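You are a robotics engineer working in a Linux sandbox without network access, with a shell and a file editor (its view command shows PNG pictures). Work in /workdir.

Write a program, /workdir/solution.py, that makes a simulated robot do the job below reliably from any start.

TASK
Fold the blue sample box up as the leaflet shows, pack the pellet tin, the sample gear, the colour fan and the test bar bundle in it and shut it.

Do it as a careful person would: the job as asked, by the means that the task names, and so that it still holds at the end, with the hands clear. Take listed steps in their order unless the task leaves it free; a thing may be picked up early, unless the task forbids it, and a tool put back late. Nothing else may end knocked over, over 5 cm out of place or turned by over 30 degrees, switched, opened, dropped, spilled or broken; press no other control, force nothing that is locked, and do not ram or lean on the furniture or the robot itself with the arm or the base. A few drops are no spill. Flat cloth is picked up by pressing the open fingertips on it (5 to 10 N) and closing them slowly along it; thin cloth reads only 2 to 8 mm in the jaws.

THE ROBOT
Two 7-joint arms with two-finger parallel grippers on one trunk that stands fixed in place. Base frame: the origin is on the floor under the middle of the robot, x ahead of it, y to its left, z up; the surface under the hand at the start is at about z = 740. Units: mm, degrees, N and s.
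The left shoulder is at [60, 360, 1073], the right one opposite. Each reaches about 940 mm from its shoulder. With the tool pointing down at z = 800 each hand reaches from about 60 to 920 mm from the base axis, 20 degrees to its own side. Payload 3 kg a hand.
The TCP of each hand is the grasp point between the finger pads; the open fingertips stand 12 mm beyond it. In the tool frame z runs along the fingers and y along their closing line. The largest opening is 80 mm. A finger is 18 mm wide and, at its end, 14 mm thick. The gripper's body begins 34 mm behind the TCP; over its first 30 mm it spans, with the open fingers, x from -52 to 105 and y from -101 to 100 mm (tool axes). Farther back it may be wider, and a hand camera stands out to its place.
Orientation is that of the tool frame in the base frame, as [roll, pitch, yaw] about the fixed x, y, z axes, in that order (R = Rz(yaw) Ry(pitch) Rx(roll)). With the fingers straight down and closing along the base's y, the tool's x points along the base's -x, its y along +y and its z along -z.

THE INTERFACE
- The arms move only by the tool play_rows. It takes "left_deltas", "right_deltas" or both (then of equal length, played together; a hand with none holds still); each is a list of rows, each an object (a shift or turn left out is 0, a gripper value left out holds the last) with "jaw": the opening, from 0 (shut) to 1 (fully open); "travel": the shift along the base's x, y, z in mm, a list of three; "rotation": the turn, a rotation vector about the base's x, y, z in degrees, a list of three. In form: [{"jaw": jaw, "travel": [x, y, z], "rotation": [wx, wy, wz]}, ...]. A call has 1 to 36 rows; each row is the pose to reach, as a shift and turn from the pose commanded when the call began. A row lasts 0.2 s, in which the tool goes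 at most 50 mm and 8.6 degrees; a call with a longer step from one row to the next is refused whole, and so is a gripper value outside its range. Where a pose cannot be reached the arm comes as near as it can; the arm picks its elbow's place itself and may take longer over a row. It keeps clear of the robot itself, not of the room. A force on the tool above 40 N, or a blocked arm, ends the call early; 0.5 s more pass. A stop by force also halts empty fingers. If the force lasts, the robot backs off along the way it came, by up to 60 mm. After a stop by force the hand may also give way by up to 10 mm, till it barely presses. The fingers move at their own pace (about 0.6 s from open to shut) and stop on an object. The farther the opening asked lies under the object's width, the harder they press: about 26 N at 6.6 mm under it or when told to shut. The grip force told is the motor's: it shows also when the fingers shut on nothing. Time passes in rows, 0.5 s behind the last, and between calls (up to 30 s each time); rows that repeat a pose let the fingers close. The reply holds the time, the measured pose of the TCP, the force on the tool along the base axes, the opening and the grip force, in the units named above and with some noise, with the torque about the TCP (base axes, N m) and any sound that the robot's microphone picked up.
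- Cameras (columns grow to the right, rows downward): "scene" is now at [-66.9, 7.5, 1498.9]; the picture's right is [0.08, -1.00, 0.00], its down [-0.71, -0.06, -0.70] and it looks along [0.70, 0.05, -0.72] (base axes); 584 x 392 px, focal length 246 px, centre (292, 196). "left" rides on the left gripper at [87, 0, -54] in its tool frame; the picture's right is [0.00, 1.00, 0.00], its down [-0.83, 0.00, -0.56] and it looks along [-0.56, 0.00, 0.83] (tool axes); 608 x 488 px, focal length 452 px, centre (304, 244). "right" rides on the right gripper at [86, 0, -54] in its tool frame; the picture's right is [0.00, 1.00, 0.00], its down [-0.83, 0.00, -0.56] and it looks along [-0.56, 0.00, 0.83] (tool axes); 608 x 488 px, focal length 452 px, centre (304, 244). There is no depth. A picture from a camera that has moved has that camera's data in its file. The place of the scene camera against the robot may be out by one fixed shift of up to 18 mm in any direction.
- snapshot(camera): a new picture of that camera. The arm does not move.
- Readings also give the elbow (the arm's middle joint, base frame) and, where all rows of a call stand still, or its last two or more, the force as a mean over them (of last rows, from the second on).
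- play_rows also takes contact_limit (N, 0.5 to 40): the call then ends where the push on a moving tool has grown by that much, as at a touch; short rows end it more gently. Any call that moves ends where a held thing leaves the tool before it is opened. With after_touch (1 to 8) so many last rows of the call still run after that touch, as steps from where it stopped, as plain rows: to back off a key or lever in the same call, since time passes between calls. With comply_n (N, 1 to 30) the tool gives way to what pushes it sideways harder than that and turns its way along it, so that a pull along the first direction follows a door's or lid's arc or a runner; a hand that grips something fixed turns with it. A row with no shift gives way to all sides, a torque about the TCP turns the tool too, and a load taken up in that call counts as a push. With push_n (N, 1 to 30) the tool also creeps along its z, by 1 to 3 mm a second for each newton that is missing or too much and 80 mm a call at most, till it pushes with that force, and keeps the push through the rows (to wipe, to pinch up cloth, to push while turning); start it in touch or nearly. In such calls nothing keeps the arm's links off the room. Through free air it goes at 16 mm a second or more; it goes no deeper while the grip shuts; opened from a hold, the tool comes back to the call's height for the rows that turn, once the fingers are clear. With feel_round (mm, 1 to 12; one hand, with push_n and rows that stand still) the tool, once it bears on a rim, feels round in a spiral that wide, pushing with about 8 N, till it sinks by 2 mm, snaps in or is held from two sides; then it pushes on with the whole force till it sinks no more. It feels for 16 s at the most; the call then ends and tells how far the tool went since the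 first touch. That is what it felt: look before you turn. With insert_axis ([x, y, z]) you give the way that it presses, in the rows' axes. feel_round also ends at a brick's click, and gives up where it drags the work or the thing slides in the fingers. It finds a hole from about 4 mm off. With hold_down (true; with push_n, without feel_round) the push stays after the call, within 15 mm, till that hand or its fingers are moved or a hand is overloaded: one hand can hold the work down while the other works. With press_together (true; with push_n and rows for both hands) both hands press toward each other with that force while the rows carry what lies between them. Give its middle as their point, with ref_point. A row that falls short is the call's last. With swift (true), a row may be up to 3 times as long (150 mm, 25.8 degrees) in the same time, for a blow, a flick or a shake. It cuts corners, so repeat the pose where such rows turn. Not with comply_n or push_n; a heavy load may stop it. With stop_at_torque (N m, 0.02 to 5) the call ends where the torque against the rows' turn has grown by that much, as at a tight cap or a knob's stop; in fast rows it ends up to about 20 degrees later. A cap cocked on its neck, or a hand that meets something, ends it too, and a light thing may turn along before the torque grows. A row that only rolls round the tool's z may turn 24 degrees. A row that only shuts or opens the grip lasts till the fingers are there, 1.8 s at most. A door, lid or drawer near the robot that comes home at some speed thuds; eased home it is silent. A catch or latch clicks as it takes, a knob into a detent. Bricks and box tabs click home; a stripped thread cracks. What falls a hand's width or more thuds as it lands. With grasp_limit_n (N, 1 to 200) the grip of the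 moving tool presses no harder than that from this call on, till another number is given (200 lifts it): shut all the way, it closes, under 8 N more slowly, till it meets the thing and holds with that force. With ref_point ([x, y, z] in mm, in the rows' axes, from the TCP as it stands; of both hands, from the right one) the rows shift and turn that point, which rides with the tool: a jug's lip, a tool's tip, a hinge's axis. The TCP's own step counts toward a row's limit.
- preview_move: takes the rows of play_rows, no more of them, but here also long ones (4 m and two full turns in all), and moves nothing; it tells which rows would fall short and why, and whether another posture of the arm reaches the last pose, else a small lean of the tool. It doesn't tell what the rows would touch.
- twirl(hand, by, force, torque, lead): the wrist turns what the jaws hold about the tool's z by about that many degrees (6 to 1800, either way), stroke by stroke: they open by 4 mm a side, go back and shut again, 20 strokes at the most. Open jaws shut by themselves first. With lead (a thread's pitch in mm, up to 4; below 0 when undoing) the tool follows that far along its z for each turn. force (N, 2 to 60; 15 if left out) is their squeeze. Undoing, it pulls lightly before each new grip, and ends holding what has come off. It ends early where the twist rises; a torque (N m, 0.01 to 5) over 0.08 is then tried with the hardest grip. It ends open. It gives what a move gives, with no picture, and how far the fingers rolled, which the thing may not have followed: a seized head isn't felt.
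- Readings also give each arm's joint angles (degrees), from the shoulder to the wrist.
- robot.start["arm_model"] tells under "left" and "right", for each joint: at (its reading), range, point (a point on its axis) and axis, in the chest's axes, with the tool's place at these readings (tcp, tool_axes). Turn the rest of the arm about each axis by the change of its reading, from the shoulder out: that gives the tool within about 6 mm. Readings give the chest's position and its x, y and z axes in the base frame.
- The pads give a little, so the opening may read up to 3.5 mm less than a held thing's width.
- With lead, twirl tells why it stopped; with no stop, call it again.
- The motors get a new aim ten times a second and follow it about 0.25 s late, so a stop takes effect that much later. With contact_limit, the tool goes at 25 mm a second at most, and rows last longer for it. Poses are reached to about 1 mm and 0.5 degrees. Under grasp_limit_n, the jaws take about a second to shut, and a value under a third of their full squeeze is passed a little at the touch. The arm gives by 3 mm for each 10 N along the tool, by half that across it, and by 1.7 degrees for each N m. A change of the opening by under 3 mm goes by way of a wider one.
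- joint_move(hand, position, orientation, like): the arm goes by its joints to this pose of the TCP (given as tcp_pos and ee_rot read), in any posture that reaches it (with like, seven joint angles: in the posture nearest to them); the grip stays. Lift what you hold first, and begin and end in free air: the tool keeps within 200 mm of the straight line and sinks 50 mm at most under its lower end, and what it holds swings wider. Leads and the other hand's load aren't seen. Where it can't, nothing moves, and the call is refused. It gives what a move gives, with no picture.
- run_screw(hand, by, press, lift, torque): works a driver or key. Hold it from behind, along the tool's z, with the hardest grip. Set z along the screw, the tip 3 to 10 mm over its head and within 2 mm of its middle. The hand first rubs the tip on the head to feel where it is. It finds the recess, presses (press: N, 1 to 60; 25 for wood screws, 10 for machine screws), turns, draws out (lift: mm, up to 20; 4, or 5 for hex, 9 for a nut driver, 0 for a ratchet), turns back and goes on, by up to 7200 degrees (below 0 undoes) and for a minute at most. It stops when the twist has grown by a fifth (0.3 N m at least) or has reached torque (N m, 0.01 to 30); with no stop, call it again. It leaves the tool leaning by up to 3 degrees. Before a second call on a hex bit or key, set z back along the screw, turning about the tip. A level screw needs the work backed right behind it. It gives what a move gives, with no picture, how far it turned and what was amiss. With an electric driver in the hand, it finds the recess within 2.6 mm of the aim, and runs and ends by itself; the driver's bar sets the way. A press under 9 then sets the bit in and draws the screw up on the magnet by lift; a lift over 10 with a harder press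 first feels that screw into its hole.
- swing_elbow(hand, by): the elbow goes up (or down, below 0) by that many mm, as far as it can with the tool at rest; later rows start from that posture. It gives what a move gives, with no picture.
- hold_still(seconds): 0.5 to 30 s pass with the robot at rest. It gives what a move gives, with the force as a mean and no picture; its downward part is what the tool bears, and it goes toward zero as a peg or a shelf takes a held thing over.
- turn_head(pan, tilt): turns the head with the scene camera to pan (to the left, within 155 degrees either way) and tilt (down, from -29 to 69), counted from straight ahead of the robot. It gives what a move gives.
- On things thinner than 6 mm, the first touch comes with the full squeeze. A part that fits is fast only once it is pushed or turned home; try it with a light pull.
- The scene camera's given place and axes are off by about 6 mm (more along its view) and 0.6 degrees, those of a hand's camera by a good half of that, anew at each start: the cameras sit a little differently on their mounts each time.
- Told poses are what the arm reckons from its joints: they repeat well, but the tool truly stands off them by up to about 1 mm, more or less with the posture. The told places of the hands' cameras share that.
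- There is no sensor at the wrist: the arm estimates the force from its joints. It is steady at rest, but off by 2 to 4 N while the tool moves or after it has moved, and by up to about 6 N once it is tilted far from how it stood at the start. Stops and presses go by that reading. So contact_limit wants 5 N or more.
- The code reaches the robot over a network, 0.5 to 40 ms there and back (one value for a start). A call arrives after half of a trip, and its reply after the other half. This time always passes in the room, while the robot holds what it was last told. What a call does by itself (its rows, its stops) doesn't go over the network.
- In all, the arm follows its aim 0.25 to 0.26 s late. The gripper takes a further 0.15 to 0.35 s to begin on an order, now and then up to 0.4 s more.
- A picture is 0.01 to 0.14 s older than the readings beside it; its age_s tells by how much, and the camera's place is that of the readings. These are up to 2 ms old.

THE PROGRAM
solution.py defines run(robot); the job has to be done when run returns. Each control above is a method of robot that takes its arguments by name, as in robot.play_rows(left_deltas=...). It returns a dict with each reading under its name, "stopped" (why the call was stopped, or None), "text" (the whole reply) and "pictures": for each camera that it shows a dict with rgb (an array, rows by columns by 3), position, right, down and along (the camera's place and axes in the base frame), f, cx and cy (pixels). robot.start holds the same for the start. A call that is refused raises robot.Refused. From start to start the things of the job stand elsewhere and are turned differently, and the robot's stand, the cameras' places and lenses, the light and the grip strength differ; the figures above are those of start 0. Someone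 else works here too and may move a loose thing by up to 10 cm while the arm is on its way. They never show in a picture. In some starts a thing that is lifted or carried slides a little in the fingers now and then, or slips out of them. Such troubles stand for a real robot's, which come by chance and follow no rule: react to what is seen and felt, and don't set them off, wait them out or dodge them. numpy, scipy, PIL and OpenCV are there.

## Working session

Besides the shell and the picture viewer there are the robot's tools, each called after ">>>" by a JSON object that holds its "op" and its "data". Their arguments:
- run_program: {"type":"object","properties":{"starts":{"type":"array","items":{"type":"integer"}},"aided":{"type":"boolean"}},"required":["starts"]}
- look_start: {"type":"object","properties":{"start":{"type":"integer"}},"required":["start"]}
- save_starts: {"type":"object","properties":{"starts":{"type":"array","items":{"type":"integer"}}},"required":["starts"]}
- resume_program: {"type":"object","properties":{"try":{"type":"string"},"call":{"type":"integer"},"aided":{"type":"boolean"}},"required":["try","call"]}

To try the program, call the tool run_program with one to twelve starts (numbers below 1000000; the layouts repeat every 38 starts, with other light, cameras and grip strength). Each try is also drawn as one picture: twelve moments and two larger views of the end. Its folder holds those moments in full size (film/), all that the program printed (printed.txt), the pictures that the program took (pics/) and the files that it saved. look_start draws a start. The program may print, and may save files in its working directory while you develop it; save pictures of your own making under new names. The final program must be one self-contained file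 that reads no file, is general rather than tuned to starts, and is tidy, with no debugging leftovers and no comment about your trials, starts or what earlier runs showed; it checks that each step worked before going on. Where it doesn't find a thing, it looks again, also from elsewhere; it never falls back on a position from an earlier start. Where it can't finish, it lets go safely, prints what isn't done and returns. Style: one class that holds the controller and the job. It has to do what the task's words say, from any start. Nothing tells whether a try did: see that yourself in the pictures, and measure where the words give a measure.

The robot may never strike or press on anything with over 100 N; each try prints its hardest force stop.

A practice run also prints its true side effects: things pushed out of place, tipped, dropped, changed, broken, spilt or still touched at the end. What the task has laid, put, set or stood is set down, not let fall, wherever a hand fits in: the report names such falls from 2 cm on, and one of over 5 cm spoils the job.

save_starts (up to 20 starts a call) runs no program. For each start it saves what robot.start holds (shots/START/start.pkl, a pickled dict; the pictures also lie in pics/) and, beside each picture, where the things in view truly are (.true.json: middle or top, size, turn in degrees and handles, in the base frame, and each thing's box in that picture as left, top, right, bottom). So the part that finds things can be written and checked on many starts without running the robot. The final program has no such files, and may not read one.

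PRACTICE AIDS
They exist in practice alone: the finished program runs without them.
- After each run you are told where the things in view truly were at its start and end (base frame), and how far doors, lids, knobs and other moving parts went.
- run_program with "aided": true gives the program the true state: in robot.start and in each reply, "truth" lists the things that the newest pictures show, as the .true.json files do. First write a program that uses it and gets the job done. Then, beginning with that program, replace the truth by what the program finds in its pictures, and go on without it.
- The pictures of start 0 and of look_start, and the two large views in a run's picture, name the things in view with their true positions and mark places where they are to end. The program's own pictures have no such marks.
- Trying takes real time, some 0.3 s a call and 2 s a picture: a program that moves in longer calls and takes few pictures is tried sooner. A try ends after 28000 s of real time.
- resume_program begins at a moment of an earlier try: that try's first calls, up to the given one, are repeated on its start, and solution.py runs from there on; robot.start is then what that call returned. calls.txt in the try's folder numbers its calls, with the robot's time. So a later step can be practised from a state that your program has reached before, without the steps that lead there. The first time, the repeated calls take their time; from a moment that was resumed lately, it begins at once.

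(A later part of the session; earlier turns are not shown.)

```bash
cat > i_job.py <<'EOF'
    # The job

    def steps(self):
        """Each step's name, its action, the creases that it changes and the test of its success."""
        def creasing(name, action, *creases):
            return name, action, creases, lambda: all(self.angles[crease] >= ENOUGH[crease] for crease in creases)

        return [
            ("moving the blank", self.stage, (), self.staged),
            creasing("folding the far side", self.fold_far_side, "far side"),
            creasing("folding the near side", self.fold_near_side, "near side"),
            creasing("folding the front ears", partial(self.fold_ears, -1), "far front ear", "near front ear"),
            creasing("folding the back ears", partial(self.fold_ears, 1), "far back ear", "near back ear"),
            creasing("locking the front wall", self.roll_front, "front wall"),
            creasing("folding the far wing", self.fold_far_wing, "far wing"),
            creasing("folding the near wing", self.fold_near_wing, "near wing"),
            creasing("folding the flap", self.fold_flap, "flap"),
            creasing("folding the back wall", self.raise_back, "back wall"),
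            *[(f"packing the {name}", partial(self.pack, name), (), partial(self.packed, name)) for name in ITEMS],
            ("shutting the lid", self.shut, ("lid",), lambda: self.angles["back wall"] + self.angles["lid"] > 174),
        ]

    def attempt(self, action):
        """Runs an action; if it is cut short, sets down what is carried so that it can be tried again."""
        try:
            action()
        except (RuntimeError, self.robot.Refused) as trouble:
            print("Interrupted:", trouble)
            self.unload()

    def unload(self):
        hand, self.carrier = self.carrier, None
        if hand and self.reading[hand + "_gripper_width"] > 6:
            with suppress(RuntimeError):
                self.go(hand, ([*self.tip(hand)[:2], 4],), contact_limit=8)
        if hand:
            self.let_go(hand)

    def work(self):
        steps = self.steps()
        try:
            self.survey()
            while steps:
                name, action, creases, done = steps[0]
                for _ in range(4):
                    if done():
                        break
                    for _ in range(4):
                        if self.in_the_way() and not name.startswith("packing"):
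                            self.attempt(self.make_room)
                            self.look()
                    self.attempt(action)
                    self.look(*creases)
                if not done():
                    raise RuntimeError(f"{name} didn't work")
                steps.pop(0)
            print("The box is folded, packed and shut.")
        except (RuntimeError, self.robot.Refused) as trouble:
            print(f"Stopped: {trouble}. Not done: {', '.join(step[0] for step in steps)}.")
        self.attempt(partial(self.stand_by, *HANDS))


def run(robot):
    BoxPacker(robot).work()
EOF
python - <<'EOF'
p='a_head.py';s=open(p).read()
s=s.replace('from itertools import product\n','from contextlib import suppress\nfrom functools import partial\nfrom itertools import product, starmap\n')
s=s.replace('''# Sample: length''','''ROLLED = ("front wall", "wall top", "inner wall")
LOCKED = (90, 82, 97)
# The least angle at which each crease has to rest for the later steps to work.
ENOUGH = {"far side": 76, "near side": 76, "far front ear": 78, "near front ear": 78, "far back ear": 84,
          "near back ear": 84, "front wall": 84, "far wing": 85, "near wing": 85, "flap": 45, "back wall": 27}
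# Sample: length''')
s=s.replace('''# The leaflet's lean''','''BERTHS = {"pellet tin": (-38, 30), "sample gear": (-38, -27), "colour fan": (34, -28), "test bar bundle": (34, 24)}
# The leaflet's lean''')
open(p,'w').write(s)
EOF
cd .. && cat > dev.py <<'EOF'


import time, traceback, pickle, glob, builtins
np.set_printoptions(precision=1,suppress=True,linewidth=200)
_f=open('log.txt','w')
def print(*a):
    _f.write(' '.join(str(x) for x in a)+'\n'); _f.flush()
SH={'left side':'NS','right side':'FS','left front ear':'NFE','right front ear':'FFE','left back ear':'NBE','right back ear':'FBE','front wall':'FW','wall top':'WT','inner wall':'IW','back wall':'BW','lid':'LID','lid flap':'FL','left lid wing':'NW','right lid wing':'FWi'}
MY={k:k.replace('left','near').replace('right','far').replace('lid ','') for k in SH}
PIV={'left side':(-91.5,0),'right side':(91.5,0),'front wall':(0,-86.5),'back wall':(0,86.5)}
def f1(v): return ','.join(f'{x:.1f}' for x in v)
def f0(v): return ','.join(f'{x:.0f}' for x in v)
HB=np.array([(-9,9,-62,62,0,46)]+BODY,float)
HP=np.concatenate([np.stack(np.meshgrid(*[np.linspace(b[2*i],b[2*i+1],int((b[2*i+1]-b[2*i])/20)+2) for i in range(3)]),-1).reshape(-1,3) for b in HB])
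def handgap(a,b):
    if np.linalg.norm(a[0]-b[0])>350: return 99
    W=a[0]+(HP*[1,1,-1]+[0,0,12])@a[1].T
    P=((W-b[0])@b[1]-[0,0,12])*[1,1,-1]
    return np.linalg.norm(np.maximum(np.maximum(HB[None,:,0::2]-P[:,None],P[:,None]-HB[None,:,1::2]),0),axis=2).min()
class Spy:
    def __init__(s,robot,d): s.r=robot; s.d=d; s.start=robot.start; s.Refused=robot.Refused; s.n=0
    def __getattr__(s,name):
        def call(**k):
            r=getattr(s.r,name)(**k); s.n+=1; d=s.d
            if 'truth' in r:
                d._now={t['name'].replace('blue sample box ',''):t for t in r['truth']}; d._K.update(d._now)
            if name=='snapshot': d._pics[k['camera']]=r['pictures'][k['camera']]
            if name=='joint_move': print('   joint_move',k['hand'],d.reading[k['hand']+'_joint angles'],r[k['hand']+'_joint angles'])
            for l in r['text'].split('\n'):
                if not l.startswith(('t:','left_','right_','chest','head','left joints','right joints','stops so')) and name!='snapshot': print('  >',s.n,l[:170])
            return r
        return call
class Dev(BoxPacker):
    def __init__(s,robot):
        s._K={};s._now={};s._pics={};s._old={};s._kept=[];s._nl=0
        super().__init__(Spy(robot,s))
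    def play(s,rows,**k):
        n=max([len(r) for r in rows.values()]+[0])
        g=[handgap(*[rows[h][i] if h in rows else s.aim[h] for h in HANDS]) for i in range(n-1,-1,-3)]
        if g and min(g)<8: print('  !!handgap',round(min(g)))
        return super().play(rows,**k)
    def tpose(s):
        T=s._now
        if 'blue sample box' not in T: return None
        b=T['blue sample box']; A=[(0,0)];B=[b['centre'][:2]]
        for k,p in PIV.items():
            if k in T: A.append(p);B.append(T[k]['pivot'][:2])
        a=np.radians(b['yaw']);ev=np.array([-np.sin(a),np.cos(a)])
        for k in('lid','lid flap','inner wall','wall top'):
            if k in T:
                for w in('pivot','centre'): B.append(T[k][w][:2]);A.append((0,(np.array(B[-1])-B[0])@ev))
        if len(A)<3: return np.r_[B[0],b['yaw']]
        A=np.array(A,float);B=np.array(B);a0=A-A.mean(0);b0=B-B.mean(0)
        yaw=np.degrees(np.arctan2((a0[:,0]*b0[:,1]-a0[:,1]*b0[:,0]).sum(),(a0*b0).sum()))
        return np.r_[B.mean(0)-turn(z=yaw)[:2,:2]@A.mean(0),yaw]
    def off(s):
        p=s.tpose()
        if p is None: return ''
        t=s._now['blue sample box']['tilt']
        return 'box '+f1([*within([*p[:2],0],s.pose)[:2],p[2]-s.pose[2]])+(f' tilt{t}' if t>1 else '')
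    def move(s,ways,*a,**k):
        if not ways: return
        try: return super().move(ways,*a,**k)
        finally:
            ch=[]
            for n,v in SH.items():
                if n in s._now and abs(s._now[n]['now']-s._old.get(n,0))>1.5: s._old[n]=s._now[n]['now']; ch.append(f"{v}={s._old[n]:.0f}")
            print(f"    {s.robot.n} {s.reading['t']:.0f}s",*[f"{h[0]}[{f1(s.tip(h))}]F[{f0(s.reading[h+'_force']@turn(z=s.pose[2]))}]g{s.reading[h+'_gripper_width']:.0f}" for h in ways],s.off(),*ch)
    def feel_table(s,*a):
        r=super().feel_table(*a); print('  table',round(r,1)); return r
    def feel_edge(s,*a):
        r=super().feel_edge(*a); print('  edge',round(r,1),s.off()); return r
    def state(s): return pickle.dumps({k:v for k,v in s.__dict__.items() if k not in('robot','reading') and k[0]!='_'})
    def shoot(s,*cams):
        s._pics={}; st=s.state(); r=super().shoot(*cams)
        pickle.dump(dict(pics=s._pics,truth=dict(s._K),tpose=s.tpose(),state=st,changed=s.__dict__.get('_changed'),by=traceback.extract_stack()[-2].name),open(f'shot{s.robot.n:03d}.pkl','wb')); return r
    def look(s,*changed):
        s._changed=changed; t=time.process_time()
        try: return super().look(*changed)
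        finally:
            print(f"LOOK {s.robot.n} {s.reading['t']:.0f}s",*changed,f1(s.pose),s.off(),f'q{s._q:.2f}',*[f"{v}={s.angles[MY[n]]:.0f}"+(f"/{s._K[n]['now']:.0f}" if n in s._K else '') for n,v in SH.items() if abs(s.angles[MY[n]])>1.5 or abs(s._K.get(n,{}).get('now',0))>1.5])
            s._kept.append((s.robot.n,s.reading['t'],np.r_[s.reading['left_tcp_pos'],s.reading['right_tcp_pos']],s.state())); pickle.dump(s._kept,open('state2.pkl','wb'))
    def fit(s,*a,**k):
        s._q=super().fit(*a,**k); return s._q
    def survey(s):
        if s.reading['t']>1:
            P=np.r_[s.reading['left_tcp_pos'],s.reading['right_tcp_pos']]
            for f in sorted(glob.glob('/workdir/runs/*/state2.pkl'))[::-1]:
                for n,t,p,st in pickle.load(open(f,'rb'))[::-1]:
                    if abs(t-s.reading['t'])<1.5 and np.abs(p-P).max()<1.0:
                        s.__dict__.update(pickle.loads(st)); s.robot.n=n-3; print('state from',f,t); return s.look()
            raise RuntimeError('no state')
        super().survey(); print('SURVEY',f1(s.pose),s.off(),f'q{s._q:.2f}','table',f0(s.table.ravel()),'leaflet',f0(s.leaflet),'work',f0(s.workplace),*[n[-4:]+f'({f0(p)})' for n,p in s.items.items()],*[f1(m) for m in s.mounts.values()])
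    def item(s,tag,n): print(tag,s.robot.n,n,f0(s.spot(n)[:2]) if n in s.items else None,'true',f0(within(s._K[n]['centre'],s.pose)) if n in s._K else '')
    def pick(s,n):
        r=super().pick(n); s.item(f"PICK {r[0]} g{s.reading[r[0]+'_gripper_width']:.1f} lean{np.degrees(np.arccos(min(1,-r[1][2,2]))):.0f}",n); return r
    def carry(s,h,n,*a):
        try: return super().carry(h,n,*a)
        finally: s.item('PUT',n)
def run(robot):
    try: Dev(robot).work()
    except Exception: print(traceback.format_exc()[-900:])
EOF
cat > b.sh <<'EOF'
cd /workdir; cat src/*.py > final.py; cat final.py dev.py $1 > solution.py; python -m pyflakes final.py 2>/dev/null; python -c "import solution" && rm -f log.txt
EOF
cat > sum.sh <<'EOF'
for d in /workdir/runs/$1*; do echo "== $d"; grep -v '^    ' $d/log.txt | grep -vE "${2:-^zzz}" | cut -c1-${3:-230}; done; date
EOF
chmod +x sum.sh; ./b.sh; wc final.py
```

```text
  933  6551 52947 final.py
```

>>> {"op": "run_program", "data": {"starts": [0], "aided": true}}

```text
start 0: the program ran to its end; ended at 417 s after 199 calls; force stops 0; side effects: none; picture: runs/057_start0/film.png
truly, at the start (base frame, mm): blue sample box middle [618.0, 35.0, 741.0], turned 16.0 degrees; pellet tin middle [589.0, -271.0, 749.0], turned -36.0 degrees; blue sample box inside top [617.0, 37.0, 743.0], turned 16.0 degrees; sample gear middle [726.0, -230.0, 748.0], turned 174.0 degrees; colour fan middle [639.0, 438.0, 748.0], turned -140.0 degrees; test bar bundle middle [752.0, 361.0, 748.0], turned -43.0 degrees; blue sample box lid middle [558.0, 246.0, 741.0], turned to 0.0 degrees (shut 90.0, open 0.0); blue sample box inner wall middle [664.0, -128.0, 741.0], turned to 0.0 degrees (shut 90.0, open 0.0); blue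 sample box wall top middle [657.0, -100.0, 741.0], turned to -0.0 degrees (shut 90.0, open 0.0); blue sample box left front ear middle [536.0, -105.0, 741.0], turned to -0.0 degrees (shut 90.0, open 0.0); blue sample box lid flap middle [530.0, 345.0, 741.0], turned to 0.0 degrees (shut 90.0, open 0.0); blue sample box front wall middle [649.0, -73.0, 741.0], turned to -0.0 degrees (shut 90.0, open 0.0); blue sample box right lid wing middle [660.0, 279.0, 741.0], turned to 0.0 degrees (shut 90.0, open 0.0); blue sample box left lid wing middle [454.0, 220.0, 741.0], turned to 0.0 degrees (shut 90.0, open 0.0); blue sample box back wall middle [587.0, 143.0, 741.0], turned to -0.0 degrees (shut 90.0, open 0.0); blue sample box right back ear middle [700.0, 175.0, 741.0], turned to 0.0 degrees (shut 90.0, open 0.0)
truly, at the end (base frame, mm): blue sample box middle [600.0, 16.0, 741.0], turned 4.0 degrees; pellet tin middle [595.0, -343.0, 749.0], turned -36.0 degrees; blue sample box inside top [600.0, 18.0, 743.0], turned 4.0 degrees; sample gear middle [748.0, -278.0, 748.0], turned 173.0 degrees; colour fan middle [702.0, 497.0, 748.0], turned -140.0 degrees; test bar bundle middle [800.0, 452.0, 748.0], turned -43.0 degrees
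truly, parts that move: blue sample box lid turns from 90 (shut) to 0 (open) degrees: 0 at the start, -0.2 to 0 on the way, -0.2 at the end; blue sample box inner wall turns from 90 (shut) to 0 (open) degrees: 0 at the start, 0 to 90 on the way, 48.5 at the end; blue sample box wall top turns from 90 (shut) to 0 (open) degrees: -0 at the start, -0.1 to 95.1 on the way, 53.8 at the end; blue sample box left front ear turns from 90 (shut) to 0 (open) degrees: -0 at the start, -13.5 to 152.2 on the way, 89.1 at the end; blue sample box lid flap turns from 90 (shut) to 0 (open) degrees: 0 at the start, 0 to 0.1 on the way, 0.1 at the end; blue sample box front wall turns from 90 (shut) to 0 (open) degrees: -0 at the start, -0 to 91.1 on the way, 51 at the end; blue sample box right lid wing turns from 90 (shut) to 0 (open) degrees: 0 at the start, 0 to 0.1 on the way, 0.1 at the end; blue sample box left lid wing turns from 90 (shut) to 0 (open) degrees: 0 at the start, 0 to 0.1 on the way, 0.1 at the end
```

```bash
cd /workdir && ./sum.sh 057
```

```text
== /workdir/runs/057_start0
   joint_move left [21.3, -4.1, -15.9, 137.5, -1.4, 46.5, -67.6] [-11.2, -4.0, 16.6, 137.4, 1.7, 46.6, -69.9]
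   joint_move right [27.6, 22.8, -5.5, 100.8, 2.4, 56.7, -84.6] [12.5, 23.2, 11.5, 100.7, -5.6, 56.8, -79.6]
SURVEY 618.8,35.3,15.9 box -0.8,0.1,-0.0 q0.82 table 482,-601,1182,708 leaflet 866,118,12 work 597,10,3  tin(590,-271,56) gear(726,-230,0)  fan(641,440,41) ndle(754,362,-41) -0.5,0.6,-1.0,0.3,-0.2,-0.3 -0.9,1.0,-0.0,0.1,0.2,0.2 -2
PICK right g46.4 lean0 18 pellet tin -110,-287 true -112,-288,10
PUT 23 pellet tin -124,-357 true -127,-357,9
PICK right g45.7 lean0 31 sample gear 32,-286 true 32,-286,8
PUT 36 sample gear 38,-340 true 38,-337,8
PICK left g33.5 lean0 44 colour fan 132,383 true 130,383,8
PUT 49 colour fan 209,423 true 206,421,8
PICK left g10.1 lean0 57 test bar bundle 220,275 true 219,277,8
PUT 62 test bar bundle 291,350 true 288,351,8
   joint_move left [-59.1, -9.5, 64.3, 137.6, 11.7, 47.1, -77.4] [-17.4, -4.6, 22.9, 137.8, 2.3, 46.3, -70.4]
   joint_move right [17.5, 22.6, 5.7, 101.1, -2.1, 56.5, -81.9] [17.5, 22.6, 5.7, 101.1, -2.1, 56.5, -81.9]
LOOK 68 104s 618.9,35.4,16.0 box -0.9,-0.1,-0.1 q0.92
  table 0.2
  table 0.1
   joint_move right [18.3, 22.6, 5.0, 101.3, -2.5, 56.1, -81.7] [18.3, 22.6, 5.0, 101.3, -2.5, 56.1, -81.7]
LOOK 82 124s 598.8,14.0,3.5 box -0.8,0.1,-0.1 q0.86
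  table 0.2
  edge 0.6 box -0.7,0.2,-0.1
   joint_move left [-30.5, 3.1, 36.8, 129.7, -2.5, 47.7, -78.1] [-1.2, 2.5, 7.4, 129.8, -0.4, 47.6, -79.6]
   joint_move right [20.6, 12.9, 1.7, 115.5, -0.4, 51.4, -71.0] [3.7, 13.6, 19.4, 115.5, -5.7, 51.5, -67.4]
LOOK 103 183s far side 597.7,15.4,4.3 box -0.9,-0.3,-0.1 q0.89 FS=86/83
  table 0.0
  edge -0.9 box -0.6,-0.1,-0.1
  > 112 right hand out of reach, approached as far as the arm can: row 6 (row 6: the arm would meet the other arm; short by 7.0 mm and 0.0 degrees)
Interrupted: out of reach
LOOK 116 206s near side 599.6,16.4,4.4 box -0.9,-0.3,-0.1 q0.88 NS=3/17 FS=85/82
  table 0.2
  edge -1.2 box -1.1,-0.2,-0.1
   joint_move right [42.3, 14.5, -20.9, 114.4, 6.1, 52.1, -76.0] [3.8, 14.4, 19.6, 114.3, -6.4, 52.2, -67.4]
LOOK 136 261s near side 600.9,17.4,4.6 box -1.0,-0.3,-0.1 q0.91 NS=88/84 FS=84/80
LOOK 152 307s far front ear near front ear 600.9,17.5,4.6 box -0.9,-0.3,-0.1 q0.77 NS=86/83 FS=83/79 NFE=87/90 FFE=95/90
   joint_move left [6.4, 2.1, -0.5, 130.2, 0.1, 47.8, -79.6] [6.4, 2.0, -0.5, 130.2, 0.1, 47.8, -79.6]
LOOK 169 355s far back ear near back ear 600.8,17.6,4.6 box -1.0,-0.5,-0.1 q0.78 NS=85/81 FS=82/79 NFE=84/90 FFE=91/90 NBE=88/91 FBE=88/92
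  table 0.0
  edge -0.4 box -0.8,0.2,0.0
  !!handgap 5
  !!handgap 5
  !!handgap 7
LOOK 198 409s front wall 602.1,2.3,4.2 box -0.6,13.8,-0.1 q0.41 NS=89/85 FS=87/83 NFE=84/89 FFE=89/89 NBE=88/91 FBE=88/92 FW=66/51 WT=91/54 IW=75/48
Stopped: the box doesn't look as expected. Not done: locking the front wall, folding the far wing, folding the near wing, folding the flap, folding the back wall, packing the pellet tin, packing the sample gear, packing the colour
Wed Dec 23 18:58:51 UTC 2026
```

```bash
cd /workdir && wc -l src/*.py dev.py && cat src/a_head.py src/b_motion.py
```

```text
  121 src/a_head.py
  136 src/b_motion.py
   95 src/d_vision.py
   77 src/e_room.py
   74 src/f_look.py
  159 src/g_items.py
  207 src/h_fold.py
   64 src/i_job.py
  102 dev.py
 1035 total
"""Folds the blue sample box, packs the four samples in it and shuts it.

Places are given in the box's frame: u runs across the blank, away from the robot, v along it toward
the lid, z up from the table. A hand's place is that of the middle between its fingertips.
"""
import re
from contextlib import suppress
from functools import partial
from itertools import product, starmap

import cv2
import numpy as np
from scipy.optimize import least_squares
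from scipy.spatial.transform import Rotation

HANDS = ("left", "right")
CAMERAS = ("left", "right", "scene")
SIDE = {"left": 1, "right": -1}
SHOULDER = {"left": np.array([60.0, 360.0]), "right": np.array([60.0, -360.0])}
TABLE = 740.0
TIP = 12.0
UP = np.array([0.0, 0.0, 1.0])
REACH = 770.0
# Where each hand looks at the box from, and a posture there that leaves the arms room beside each other.
HOME = {"left": (0, 290, 230), "right": (0, -150, 230)}
POSTURE = {"left": [-6, -7, 14, 140, 2, 46, -82], "right": [-4, 5, 28, 127, -3, 48, -66]}
# The hand behind its fingers as boxes: bounds along the tool's x, its y, and back from the fingertips.
BODY = [(-20, 20, -102, 102, 45, 76), (-32, 32, -102, 102, 76, 112), (-50, 50, -50, 50, 112, 300),
        (-52, -20, -18, 18, 50, 100), (68, 105, -22, 22, 48, 95), (20, 90, -15, 15, 80, 115)]

# Outlines: (distance from the crease, one end, other end).
SIDE_WALL = [(0, -83.3, 83.3), (51, -83.3, 83.3)]
FAR_EAR = [(0, 94.5, 140.5), (38.7, 94.5, 140.5), (59, 94.5, 130.8)]
NEAR_EAR = [(distance, -high, -low) for distance, low, high in FAR_EAR]
WING = [(0, 144, 295.3), (15, 149.3, 289.4), (29, 165.2, 283.8), (43.1, 191.4, 278.2)]
# Panel: parent, outward direction in the flat blank, the crease's distance from the floor's middle, outline.
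PANELS = {
    "floor": (None, (0, 1), -86.5, [(0, -91.5, 91.5), (173, -91.5, 91.5)]),
    "far side": ("floor", (1, 0), 91.5, SIDE_WALL),
    "near side": ("floor", (-1, 0), 91.5, SIDE_WALL),
    "far front ear": ("far side", (0, -1), 83.3, FAR_EAR),
    "far back ear": ("far side", (0, 1), 83.3, FAR_EAR),
    "near front ear": ("near side", (0, -1), 83.3, NEAR_EAR),
    "near back ear": ("near side", (0, 1), 83.3, NEAR_EAR),
    "front wall": ("floor", (0, -1), 86.5, [(0, -91.5, 91.5), (50.9, -91.5, 91.5)]),
    "wall top": ("front wall", (0, -1), 137.4, [(0, -88.5, 88.5), (6.8, -88.5, 88.5)]),
    "inner wall": ("wall top", (0, -1), 144.2, [(0, -88.5, 88.5), (48.6, -86, 86)]),
    "back wall": ("floor", (0, 1), 86.5, [(0, -91.5, 91.5), (51.2, -91.5, 91.5)]),
    "lid": ("back wall", (0, 1), 137.7, [(0, -87, 87), (163, -87, 87)]),
    "far wing": ("lid", (1, 0), 87, WING),
    "near wing": ("lid", (-1, 0), 87, WING),
    "flap": ("lid", (0, 1), 300.7, [(0, -82.8, 82.8), (43.7, -70.7, 70.7)]),
}
ROLLED = ("front wall", "wall top", "inner wall")
LOCKED = (90, 82, 97)
# The least angle at which each crease has to rest for the later steps to work.
ENOUGH = {"far side": 76, "near side": 76, "far front ear": 78, "near front ear": 78, "far back ear": 84,
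          "near back ear": 84, "front wall": 84, "far wing": 85, "near wing": 85, "flap": 45, "back wall": 27}
# Sample: length, width where it is gripped, height at which its colour shows.
ITEMS = {"pellet tin": (46, 48, 18), "sample gear": (46, 46, 16),
         "colour fan": (70, 34, 15), "test bar bundle": (75, 12, 8)}
BERTHS = {"pellet tin": (-38, 30), "sample gear": (-38, -27), "colour fan": (34, -28), "test bar bundle": (34, 24)}
# The leaflet's lean, its dark drawings as ellipses on its face, and points on its face and stand.
SLOPE = 35.0
DRAWINGS = [(-101, 54, 34, 34), (100, 59, 41, 30), (-155, 153, 40, 22), (150, 226, 42, 14)]
LEAFLET = np.array([(8 + 0.7 * z, y, z) for z in range(0, 266, 22) for y in range(-210, 211, 15)]
                   + [(x, y, z) for z in range(0, 266, 22) for y in (-210, 210) for x in range(200, int(0.7 * z), -20)])


def cos(angle):
    return np.cos(np.radians(angle))


def sin(angle):
    return np.sin(np.radians(angle))


def turn(x=0.0, y=0.0, z=0.0):
    return Rotation.from_rotvec([x, y, z], degrees=True).as_matrix()


def stance(yaw=0.0, lean_u=0.0, lean_v=0.0):
    """Axes of a hand that points down. At yaw 0 its camera faces the robot's side; a lean tips its top that way."""
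    return turn(-lean_v, lean_u) @ turn(z=yaw) @ np.diag([-1.0, 1.0, -1.0])


def foremost(axes, direction, gap=0.0):
    """The offset from the middle between the fingertips to their part that lies foremost along direction."""
    along = np.array(direction, float) @ axes[:, :2]
    return axes[:, :2] @ (np.sign(along) * (np.abs(along) > 0.2) * [8.7, 14 + gap / 2])


def placed(points, pose):
    """Base coordinates of points on a thing that lies on the table at pose (x, y, yaw)."""
    return np.asarray(points, float) @ turn(z=pose[2]).T + [pose[0], pose[1], TABLE]


def within(points, pose):
    return (np.asarray(points, float) - [pose[0], pose[1], TABLE]) @ turn(z=pose[2])


def shape(angles):
    """Corners of both faces of each panel, for these crease angles."""
    frames, faces = {None: (np.eye(3), 1.5 * UP)}, {}
    for name, (parent, out, crease, outline) in PANELS.items():
        out, along = np.array([*out, 0.0]), np.abs([out[1], out[0], 0.0])
        axes, shift = frames[parent]
        fold = turn(angles[name] * out[1], -angles[name] * out[0])
        axes, shift = frames[name] = axes @ fold, shift + crease * axes @ (out - fold @ out)
        ring = np.array([(d, a) for d, a, _ in outline] + [(d, b) for d, _, b in outline[::-1]])
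        middle = ((ring + [crease, 0]) @ [out, along]) @ axes.T + shift
        faces[name] = np.array([middle + 1.5 * axes[:, 2], middle - 1.5 * axes[:, 2]])
    return faces


def sample(image, pixels):
    """The image's values at an array (rows, columns, 2) of pixel places; zero outside it."""
    pixels = pixels.astype(np.float32)
    return cv2.remap(image, pixels[..., 0], pixels[..., 1], cv2.INTER_LINEAR)


class BoxPacker:
    """The controller and the job. A step that doesn't go as planned raises RuntimeError."""

    def __init__(self, robot):
        self.robot, self.reading = robot, robot.start
        self.aim = {hand: self.measured(hand) for hand in HANDS}
        self.gap = dict.fromkeys(HANDS, 80.0)
        self.carrier = None
        self.white = {camera: np.ones(3) for camera in CAMERAS}
        self.mounts = {camera: np.zeros(6) for camera in CAMERAS}
        self.pose = np.array([600.0, 0.0, 0.0])
        self.angles = dict.fromkeys(PANELS, 0.0)
        self.table = self.leaflet = self.workplace = None
        self.items = {}

    # Moving

    def measured(self, hand):
        axes = Rotation.from_euler("xyz", self.reading[hand + "_ee_rot"], degrees=True).as_matrix()
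        return np.array(self.reading[hand + "_tcp_pos"], float), axes

    def tip(self, hand, aimed=False):
        place, axes = self.aim[hand] if aimed else self.measured(hand)
        return within(place + TIP * axes[:, 2], self.pose)

    def play(self, rows, **options):
        """Plays rows of (TCP, axes, gap), given in the base frame."""
        while any(rows.values()):
            deltas = {hand + "_deltas": [
                {"travel": (place - self.aim[hand][0]).tolist(), "jaw": float(np.clip(gap / 80, 0, 1)),
                 "rotation": Rotation.from_matrix(axes @ self.aim[hand][1].T).as_rotvec(degrees=True).tolist()}
                for place, axes, gap in rows[hand][:36]] for hand in rows}
            self.reading = self.robot.play_rows(**deltas, **options)
            stop = self.reading["stopped"] or ("out of reach" if "out of reach" in self.reading["text"] else "")
            done = int(re.search(r"row (\d+)|$", stop).group(1) or 1) if stop else 36
            for hand in rows:
                *self.aim[hand], self.gap[hand] = rows[hand][:done][-1]
            if stop:
                self.aim = {hand: self.measured(hand) for hand in HANDS}
                if self.carrier or "left the tool" not in stop:
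                    raise RuntimeError(stop)
            rows = {hand: rows[hand][done - bool(stop):] for hand in rows}

    def move(self, ways, speed=200.0, dwell=0, **options):
        """Moves each hand through its waypoints (tip, stance, gap); what a waypoint leaves out stays as it is."""
        rows = {hand: [(*self.aim[hand], self.gap[hand])] for hand in ways}
        for waypoints in zip(*ways.values()):
            legs, count = {}, 1
            for hand, waypoint in zip(ways, waypoints):
                place, axes, gap = rows[hand][-1]
                tip, new_axes, new_gap = (*waypoint, None, None)[:3]
                new_axes = axes if new_axes is None else turn(z=self.pose[2]) @ new_axes
                shift = placed(tip, self.pose) - TIP * new_axes[:, 2] - place
                swing = Rotation.from_matrix(new_axes @ axes.T).as_rotvec(degrees=True)
                legs[hand] = shift, swing, 0 if new_gap is None else new_gap - gap
                count = max(count, np.ceil(np.linalg.norm(shift) * 5 / speed), np.ceil(np.linalg.norm(swing) / 7.5))
            for hand, (shift, swing, opening) in legs.items():
                place, axes, gap = rows[hand][-1]
                rows[hand] += [(place + part * shift, turn(*part * swing) @ axes, gap + part * opening)
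                               for part in np.arange(1, count + 1) / count]
        self.play({hand: way[1:] + way[-1:] * dwell for hand, way in rows.items()}, **options)

    def go(self, hand, *waypoints, **options):
        self.move({hand: waypoints}, **options)

    def wait(self, seconds):
        self.reading = self.robot.hold_still(seconds=seconds)

    def ease(self, hands):
        """Slowly takes the load off those of the hands that press on something."""
        self.move({hand: [(self.tip(hand),)] for hand in hands
                   if np.linalg.norm(self.tip(hand) - self.tip(hand, True)) > 3}, speed=25)

    def hop(self, targets, height=80.0):
        """Takes hands to their targets by way of this height. Each turns where it is farther from the other."""
        self.ease(targets)
        ways = {}
        for hand, (tip, axes, gap) in targets.items():
            here, there = np.maximum([self.tip(hand, True), tip], [-np.inf, -np.inf, height])
            if len(targets) == 1:
                ways[hand] = [(here,), (there, axes, gap), (tip,)]
            elif here[2] >= there[2]:
                ways[hand] = [(here,), ([there[0], *here[1:]], axes, gap), (there,), (tip,)]
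            else:
                ways[hand] = [(here,), ([here[0], *there[1:]],), (there, axes, gap), (tip,)]
        self.move(ways, dwell=1)
        self.aim.update({hand: self.measured(hand) for hand in targets})

    def home(self):
        """Takes both hands to where they overlook the box."""
        top = max(corners[..., 2].max() for corners in shape(self.angles).values())
        self.hop({hand: (HOME[hand], stance(-90 * SIDE[hand]), 80) for hand in HANDS}, np.clip(top + 30, 110, 225))
        for hand in HANDS:
            if abs(self.reading[hand + "_joint angles"][2] - POSTURE[hand][2]) > 14:
                with suppress(self.robot.Refused):
                    self.reading = self.robot.joint_move(hand=hand, position=self.reading[hand + "_tcp_pos"],
                                                         orientation=self.reading[hand + "_ee_rot"], like=POSTURE[hand])
                    self.aim[hand] = self.measured(hand)

    def stand_by(self, *hands):
        """Raises hands to their own sides, out of the head camera's view of the table."""
        self.ease(hands)
        self.move({hand: [(np.maximum(self.tip(hand, True), [-np.inf, -np.inf, 240]),),
                          (within([390, 360 * SIDE[hand], TABLE + 478], self.pose), stance(-self.pose[2]), 80)]
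                   for hand in hands}, dwell=1)

    def give(self, hand, force):
        """How far beyond a contact the yielding arm has to aim to press with this force."""
        outward = np.r_[self.aim[hand][0][:2] - SHOULDER[hand], 0] @ turn(z=self.pose[2])
        soft = 0.6 * outward / np.linalg.norm(outward) + 0.8 * UP
        return 0.28 * np.array(force, float) + 0.3 * soft * (soft @ force)

    def hold(self, hand, spot, axes, gap, force, other=None):
        """Presses the card down at spot with one hand, while the other, if given, goes to its waypoint."""
        spot = np.array(spot, float) + UP * (np.abs(axes[2, :2]) @ [8.7, 14 + gap / 2])
        self.hop({each: (spot + 5 * UP, axes, gap) if each == hand else other
                  for each in (HANDS if other else [hand])}, max(85, spot[2] + 30))
        self.go(hand, (spot - UP,), (spot + self.give(hand, 0.6 * force[2] * UP),), speed=15, dwell=2)
        sunk = spot[2] - self.tip(hand)[2]
        if abs(sunk) > 2.5:
            raise RuntimeError("the card isn't where the holding hand came down")
        self.go(hand, (spot - sunk * UP + self.give(hand, force),), speed=15)

    def feel_table(self, hand, level):
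        """Touches what lies under the fingertips, known to be this high; gives their reading for the table top."""
        self.go(hand, ([*self.tip(hand, True)[:2], level - 2.5],), speed=12, dwell=1)
        return self.tip(hand)[2] - level

    def feel_edge(self, hand, waypoint, inward):
        """Moves a finger against a card edge that it should meet at the waypoint; gives how much farther in it is."""
        for depth in (2.5, 5, 7.5, 10):
            self.go(hand, (waypoint[0] + depth * inward, *waypoint[1:]), speed=12)
            if (self.tip(hand, True) - self.tip(hand)) @ inward > 1.7:
                return (self.tip(hand) - waypoint[0]) @ inward
        raise RuntimeError("the finger didn't meet the card's edge")
```

```bash
cd /workdir && cat src/h_fold.py src/i_job.py
```

```text
    # Folding

    def staged(self):
        return (np.abs(self.pose - self.workplace) < [12, 20, 3]).all() or max(self.angles.values()) > 15

    def stage(self):
        """Pushes the blank to the workplace, with a fingertip of each hand in a corner of its outline."""
        front, back = within(placed([(0, -160, 0), (0, 310, 0)], self.workplace), self.pose)[:, 0]
        slide = 0.6 * abs(within(placed((0, 0, 0), self.workplace), self.pose)[1])
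        sides = {"right": 1 if front + 0.45 * back < slide / 2 else -1}
        sides["left"] = 1 if back + 0.45 * front + sides["right"] * slide < 0 else -1
        corners = {"left": np.array([97.5 * sides["left"], 311, 0]), "right": np.array([99 * sides["right"], -158, 0])}
        self.hop({hand: (corners[hand] * [0.5, 0.85, 0] + 7 * UP, stance(), 0) for hand in HANDS})
        for hand in HANDS:
            corners[hand][2] = self.feel_table(hand, 3) + 1.2
        beside = {hand: corners[hand] + [4 * sides[hand], 4 * SIDE[hand], 0] for hand in HANDS}
        self.move({hand: [(self.tip(hand) + 6 * UP,), (beside[hand] + 8 * UP,)] for hand in HANDS}, speed=80)
        self.move({hand: [(beside[hand],), (corners[hand],)] for hand in HANDS}, speed=15)
        self.move({hand: [(within(placed(corners[hand], pose), self.pose), stance(pose[2] - self.pose[2]))
                          for pose in np.linspace(self.pose, self.workplace, 6)] for hand in HANDS}, speed=45)

    def fold(self, hand, name, yaw, along, aside, angle, seconds, holder):
        """Prises a flat panel up by its edge, bends it over to this angle and keeps it there to set the crease."""
        _, out, crease, outline = PANELS[name]
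        out, width = np.array([*out, 0.0]), outline[-1][0]
        hinge, table = crease * out + [0, along, 0], 0.0

        def at(inset, bent, lean, lift=0.0, push=0.0):
            axes, radius = stance(yaw, *lean * out[:2]), width - inset
            z = radius * sin(bent) + lift + np.interp(bent, [0, 90, 180], [table + 0.4, 1.5, 3])
            heave = min(bent / 4, 4) * (push > 0)
            force = UP * (heave * cos(bent) - push * sin(bent)) - out * (push * cos(bent) + heave * sin(bent))
            touch = hinge + out * (radius * cos(bent) + sin(bent)) + UP * z
            return touch - foremost(axes, -out) + self.give(hand, force), axes, 0

        flat = self.angles[name] < 6
        self.hold(*holder, other=at(11 if flat else -6, 0, 0, 7))
        if flat:
            table = self.feel_table(hand, 3)
            self.go(hand, at(11, 0, 0, 6), at(-6, 0, -3, 5), speed=50)
            self.go(hand, at(-4, 0, -3, 0.6), speed=12)
            hinge -= out * self.feel_edge(hand, at(0, 0, -3, 0.6), -out)
            self.go(hand, at(1, 0, -3, 0, 16), speed=12)
            self.go(hand, *[at(1.5, bent, -3, 0, 16) for bent in (8, 16, 22, 30)], speed=30)
        clear = at(-5, 25 * flat, -3, 3)
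        hinge[1] += aside
        self.go(hand, clear, at(-5, 0, 0, 3), speed=60)
        self.go(hand, at(-2, 0, 0, 2), at(1, 0, 0, 2, 12), at(2, 10, 6, 1, 11), at(4.5, 20, 12, 0, 6), speed=18)
        sweep = [bent for bent in (32, 45, 60, 75, 90, 105, 120, 132, 144, 156) if bent < angle - 3] + [angle]
        self.go(hand, *[at(np.interp(bent, [20, 45, 70], [6.5, 8.5, 9.5]), bent, min(25, 12 + bent / 7, 180 - bent))
                        for bent in sweep], speed=35)
        self.wait(seconds)
        rest = 0.55 * angle - 15
        self.go(hand, *[at(9, bent, 22) for bent in np.linspace(angle - 20, rest, 5)], at(9, rest, 22, 40), speed=80)
        self.angles[name] = rest + 15

    def fold_far_side(self):
        self.fold("left", "far side", 0, 15, 27, 146, 18, ("right", (-52, -15, 3), stance(0, -15), 80, (7, 0, -27)))

    def fold_near_side(self):
        self.fold("right", "near side", 0, 0, -42, 146, 18, ("left", (18, 10, 3), stance(0, 25), 80, (-7, 0, -27)))

    def fold_far_wing(self):
        self.fold("left", "far wing", 0, 215, 35, 165, 9, ("right", (-50, 195, 3), stance(0, -15), 80, (7, 0, -27)))

    def fold_near_wing(self):
        self.fold("right", "near wing", 0, 240, -35, 164, 9, ("left", (12, 250, 3), stance(0, 25), 80, (-7, 0, -27)))

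    def fold_flap(self):
        """Leaves the flap short of a right angle, so that it springs against the front wall and holds the lid."""
        self.fold("left", "flap", -90, 0, 0, 104, 8, ("right", (0, 188, 3), stance(90), 80, (0, 7, -25)))

    def fold_ears(self, end):
        """Bends the front (-1) or back (1) ears far inward, so that they come to rest square to the sides."""
        hand, axes = "left" if end > 0 else "right", stance(0, 0, 6 * end)

        def at(side, bent, lift=0.0):
            along, push = np.array([[-side * sin(bent), end * cos(bent), 0], [-side * cos(bent), -end * sin(bent), 0]])
            touch = [side * 94, end * 83.3, 33 + lift] + 45 * along - 1.5 * push
            return touch - foremost(axes, push) * [1, 1, 0], axes, 0

        ears = {side: f"{'far' if side > 0 else 'near'} {'back' if end > 0 else 'front'} ear" for side in (end, -end)}
        sides = [side for side, name in ears.items() if self.angles[name] < ENOUGH[name]]
        holder = ("right", (0, -172, 3), stance(90, 0, -12)) if end > 0 else ("left", (0, 215, 3), stance())
        self.hold(*holder, 80, (0, 0, -16), other=at(sides[0], -25, 50))
        for side in sides:
            self.hop({hand: at(side, -25)})
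            self.go(hand, *[at(side, bent) for bent in np.linspace(15, 157 + end, 9)], speed=70)
            self.wait(8)
            self.go(hand, *[at(side, bent) for bent in (120, 90, 60)], at(side, 60, 45), speed=120)
            self.angles[ears[side]] = 90

    def roll_front(self):
        """Raises the front wall, rolls the inner wall over the ears and pinches it until its tabs lock."""
        crease = -86.5

        def outer(v, z, lean=0.0, gap=0.0):
            axes = stance(0, 0, -lean)
            return np.array([50, crease + v, z]) - axes[:, 1] * (14 + gap / 2), axes, gap

        def inner(v, z, lean, gap, tilt=0.0):
            axes = stance(0, tilt, -lean)
            return np.array([50, crease + v, z]) + axes[:, 1] * gap / 2, axes, gap

        flat = sum(self.angles[name] for name in ROLLED) < 50
        self.hold("left", (-20, 46, 3), stance(-15, 12, 26), 0, (0, -2, -20),
                  other=outer(-116, 7) if flat else outer(-105, 60, 36))
        if flat:
            table = self.feel_table("right", 0) + 0.6
            self.go("right", outer(-116, table + 0.4), speed=12, dwell=1)
            if sum(self.angles[name] for name in ROLLED) < 10:
                crease += self.feel_edge("right", outer(-108.5, table + 0.4), np.array([0, 1, 0]))
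            self.go("right", outer(-104.5, table), speed=12)
            self.go("right", *[outer((bent / 25 - 104.5) * cos(bent), (104.5 - bent / 25) * sin(bent) + table, 0.6 * bent)
                               for bent in (4, 8, 15, 22, 30, 40, 50)], speed=50)
            self.go("right", *starmap(outer, [(-51, 86, 33), (-35, 88, 38), (-18, 86, 43), (4, 81, 46), (18, 78, 36)]),
                    speed=40, dwell=5)
            self.go("right", *starmap(outer, [(5, 98, 36), (-50, 110, 36), (-95, 85, 36)]), speed=120)
        self.go("right", outer(-85, 45, 36), speed=120)
        self.go("right", *starmap(outer, [(-58, 49, 35, 0), (-38, 60, 35, 20), (-18, 65, 35, 44), (-2, 66, 33, 48),
                                          (10, 65, 32, 48), (26, 65, 34, 39)]), speed=30)
        self.go("right", *starmap(inner, [(-1.5, 38, 30, 42), (-1.5, 38, 20, 44), (-1.5, 37, 12, 42), (-2, 34, 3, 38)]),
                speed=12)
        for waypoint in [(-2, 22, 0, 36), (-2, 14, 0, 30), (-2, 15.5, 1, 24), (-2, 17, 2, 18), (-1.5, 19, 3, 9)]:
            self.go("right", inner(*waypoint, 3), speed=15, dwell=2)
        self.go("right", inner(-1, 5, 0, 9, 3), speed=12, dwell=1)
        self.go("right", inner(-8.6, 18, 0, 24, 5), speed=50, dwell=3)
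        self.go("right", inner(-8.6, 80, 0, 24, 5))
        self.angles.update(zip(ROLLED + ("far side", "near side"), LOCKED + (89, 89)))

    def raise_back(self):
        """Swings the lid up by its flap to set the back wall's crease, and lets it back for the packing."""
        def at(raised, gap, pull=0.0, depth=22.0):
            axes = stance(0, 0, 22 - 0.77 * raised)
            flap = np.array([35, 86.5 + (214.2 + pull) * cos(raised), 1.5 + (214.2 + pull) * sin(raised)])
            return flap - depth * axes[:, 2], axes, gap

        start = self.lid_elevation()
        self.hold("right", (-91.5, -15, 52), stance(0, -15), 80, (0, 0, -22), other=at(start, 44, 0, 60))
        self.go("left", at(start, 44), speed=60)
        self.go("left", at(start, 0), dwell=3)
        self.go("left", *[at(raised, 0, 2) for raised in np.linspace(start, 90, 13)[1:]], speed=80)
        self.go("left", at(94, 0, 1), speed=40)
        self.wait(10)
        self.go("left", *[at(raised, 0, 1) for raised in np.linspace(85, 40, 7)], speed=80)
        self.go("left", at(40, 40), dwell=3)
        self.go("left", at(40, 40, 0, 80))
        self.angles["back wall"] = 38

    # Shutting

    def lid_elevation(self):
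        """The angle of the lid's front edge over the table, seen from the foot of the back wall."""
        _, v, z = shape(self.angles)["lid"][:, 1].mean(0)
        return np.degrees(np.arctan2(z - 1.5, v - 86.5))

    def tip_lid(self):
        """Pushes the open lid over the top from behind and opens the fingers across its crease."""
        def under(radius, raised, lean):
            axes = stance(-90, 0, lean)
            return [0, 86.5 + radius * cos(raised), 2 + radius * sin(raised)] - foremost(axes, [0, -1, 0]), axes, 0

        def behind(shut, up, yaw, lean, gap=0.0):
            axes = stance(yaw, 0, lean)
            touch = [0, 86.5 - up * sin(shut) + 1.5 * cos(shut), 52.7 + up * cos(shut) + 1.5 * sin(shut)]
            return touch - foremost(axes, [0, -cos(shut), -sin(shut)], gap) * [0, 1, 1], axes, gap

        low = np.clip(self.lid_elevation() - 15, 18, 75)
        self.hold("right", (0, -85, 51), stance(90, 0, -35), 80, (0, 4, -18))
        self.go("left", under(310, max(low, 45), 30), under(290, low, 42))
        self.go("left", *[under(185, raised, 46) for raised in np.linspace(low, 88, 6)], behind(10, 115, -90, 50), speed=80)
        self.go("left", *[behind(20, 96, yaw, 52) for yaw in (-90, -60, -30, 0)], behind(20, 98, 0, 54, 80), speed=40)

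    def shut(self):
        """Closes the lid with the left fingers astride its crease while the right ones guide the flap in."""
        def astride(shut, v=90.0, lift=0.0):
            axes = stance(0, 0, 90 - shut + np.degrees(np.arcsin((12.7 * sin(shut) + 1.5) / 80)))
            return np.array([0, v, 40 + lift]) - 40 * axes[:, 1], axes, 80

        def before(v, z):
            axes = stance(90, 0, -35)
            return [0, v, z] - foremost(axes, [0, 1, 0]), axes, 80

        def on_flap(shut, bent, down=33.0):
            return before(88.5 - 163 * sin(shut) - down * sin(shut + bent) + 1.5 * cos(shut + bent),
                          52.7 + 163 * cos(shut) + down * cos(shut + bent) + 1.5 * sin(shut + bent))

        if self.angles["back wall"] + self.angles["lid"] < 115:
            self.tip_lid()
        else:
            self.go("left", astride(45, 190, 90), astride(45, 125, 20))
        self.go("left", astride(45, 92), speed=30)
        self.hop({"right": before(-150, 46)}, 70)
        self.go("left", *map(astride, (55, 64, 72)), speed=15)
        self.go("right", before(-84, 46), speed=25)
        self.go("right", before(-92, 46), before(-118, 50), before(-118, 85), on_flap(72, 40, 36), speed=40)
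        self.go("right", *[on_flap(72, bent) for bent in (57, 72, 87, 100)], speed=15)
        self.move({"left": [astride(79)], "right": [on_flap(76, 98, 30)]}, speed=15)
        self.go("left", astride(84), speed=15)
        self.go("right", ([0, -125, 75],), speed=60)
        for shut in (88, 91, 94):
            self.go("left", astride(shut), speed=15)
        self.wait(15)
        self.go("left", astride(94, 93, 6), astride(94, 98, 20), astride(94, 104, 50), speed=20)
        self.angles.update({"back wall": 88, "lid": 93, "flap": 86})
        self.wait(5)

    # The job

    def steps(self):
        """Each step's name, its action, the creases that it changes and the test of its success."""
        def creasing(name, action, *creases):
            return name, action, creases, lambda: all(self.angles[crease] >= ENOUGH[crease] for crease in creases)

        return [
            ("moving the blank", self.stage, (), self.staged),
            creasing("folding the far side", self.fold_far_side, "far side"),
            creasing("folding the near side", self.fold_near_side, "near side"),
            creasing("folding the front ears", partial(self.fold_ears, -1), "far front ear", "near front ear"),
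            creasing("folding the back ears", partial(self.fold_ears, 1), "far back ear", "near back ear"),
            creasing("locking the front wall", self.roll_front, "front wall"),
            creasing("folding the far wing", self.fold_far_wing, "far wing"),
            creasing("folding the near wing", self.fold_near_wing, "near wing"),
            creasing("folding the flap", self.fold_flap, "flap"),
            creasing("folding the back wall", self.raise_back, "back wall"),
            *[(f"packing the {name}", partial(self.pack, name), (), partial(self.packed, name)) for name in ITEMS],
            ("shutting the lid", self.shut, ("lid",), lambda: self.angles["back wall"] + self.angles["lid"] > 174),
        ]

    def attempt(self, action):
        """Runs an action; if it is cut short, sets down what is carried so that it can be tried again."""
        try:
            action()
        except (RuntimeError, self.robot.Refused) as trouble:
            print("Interrupted:", trouble)
            self.unload()

    def unload(self):
        hand, self.carrier = self.carrier, None
        if hand and self.reading[hand + "_gripper_width"] > 6:
            with suppress(RuntimeError):
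                self.go(hand, ([*self.tip(hand)[:2], 4],), contact_limit=8)
        if hand:
            self.let_go(hand)

    def work(self):
        steps = self.steps()
        try:
            self.survey()
            while steps:
                name, action, creases, done = steps[0]
                for _ in range(4):
                    if done():
                        break
                    for _ in range(4):
                        if self.in_the_way() and not name.startswith("packing"):
                            self.attempt(self.make_room)
                            self.look()
                    self.attempt(action)
                    self.look(*creases)
                if not done():
                    raise RuntimeError(f"{name} didn't work")
                steps.pop(0)
            print("The box is folded, packed and shut.")
        except (RuntimeError, self.robot.Refused) as trouble:
            print(f"Stopped: {trouble}. Not done: {', '.join(step[0] for step in steps)}.")
        self.attempt(partial(self.stand_by, *HANDS))


def run(robot):
    BoxPacker(robot).work()
```

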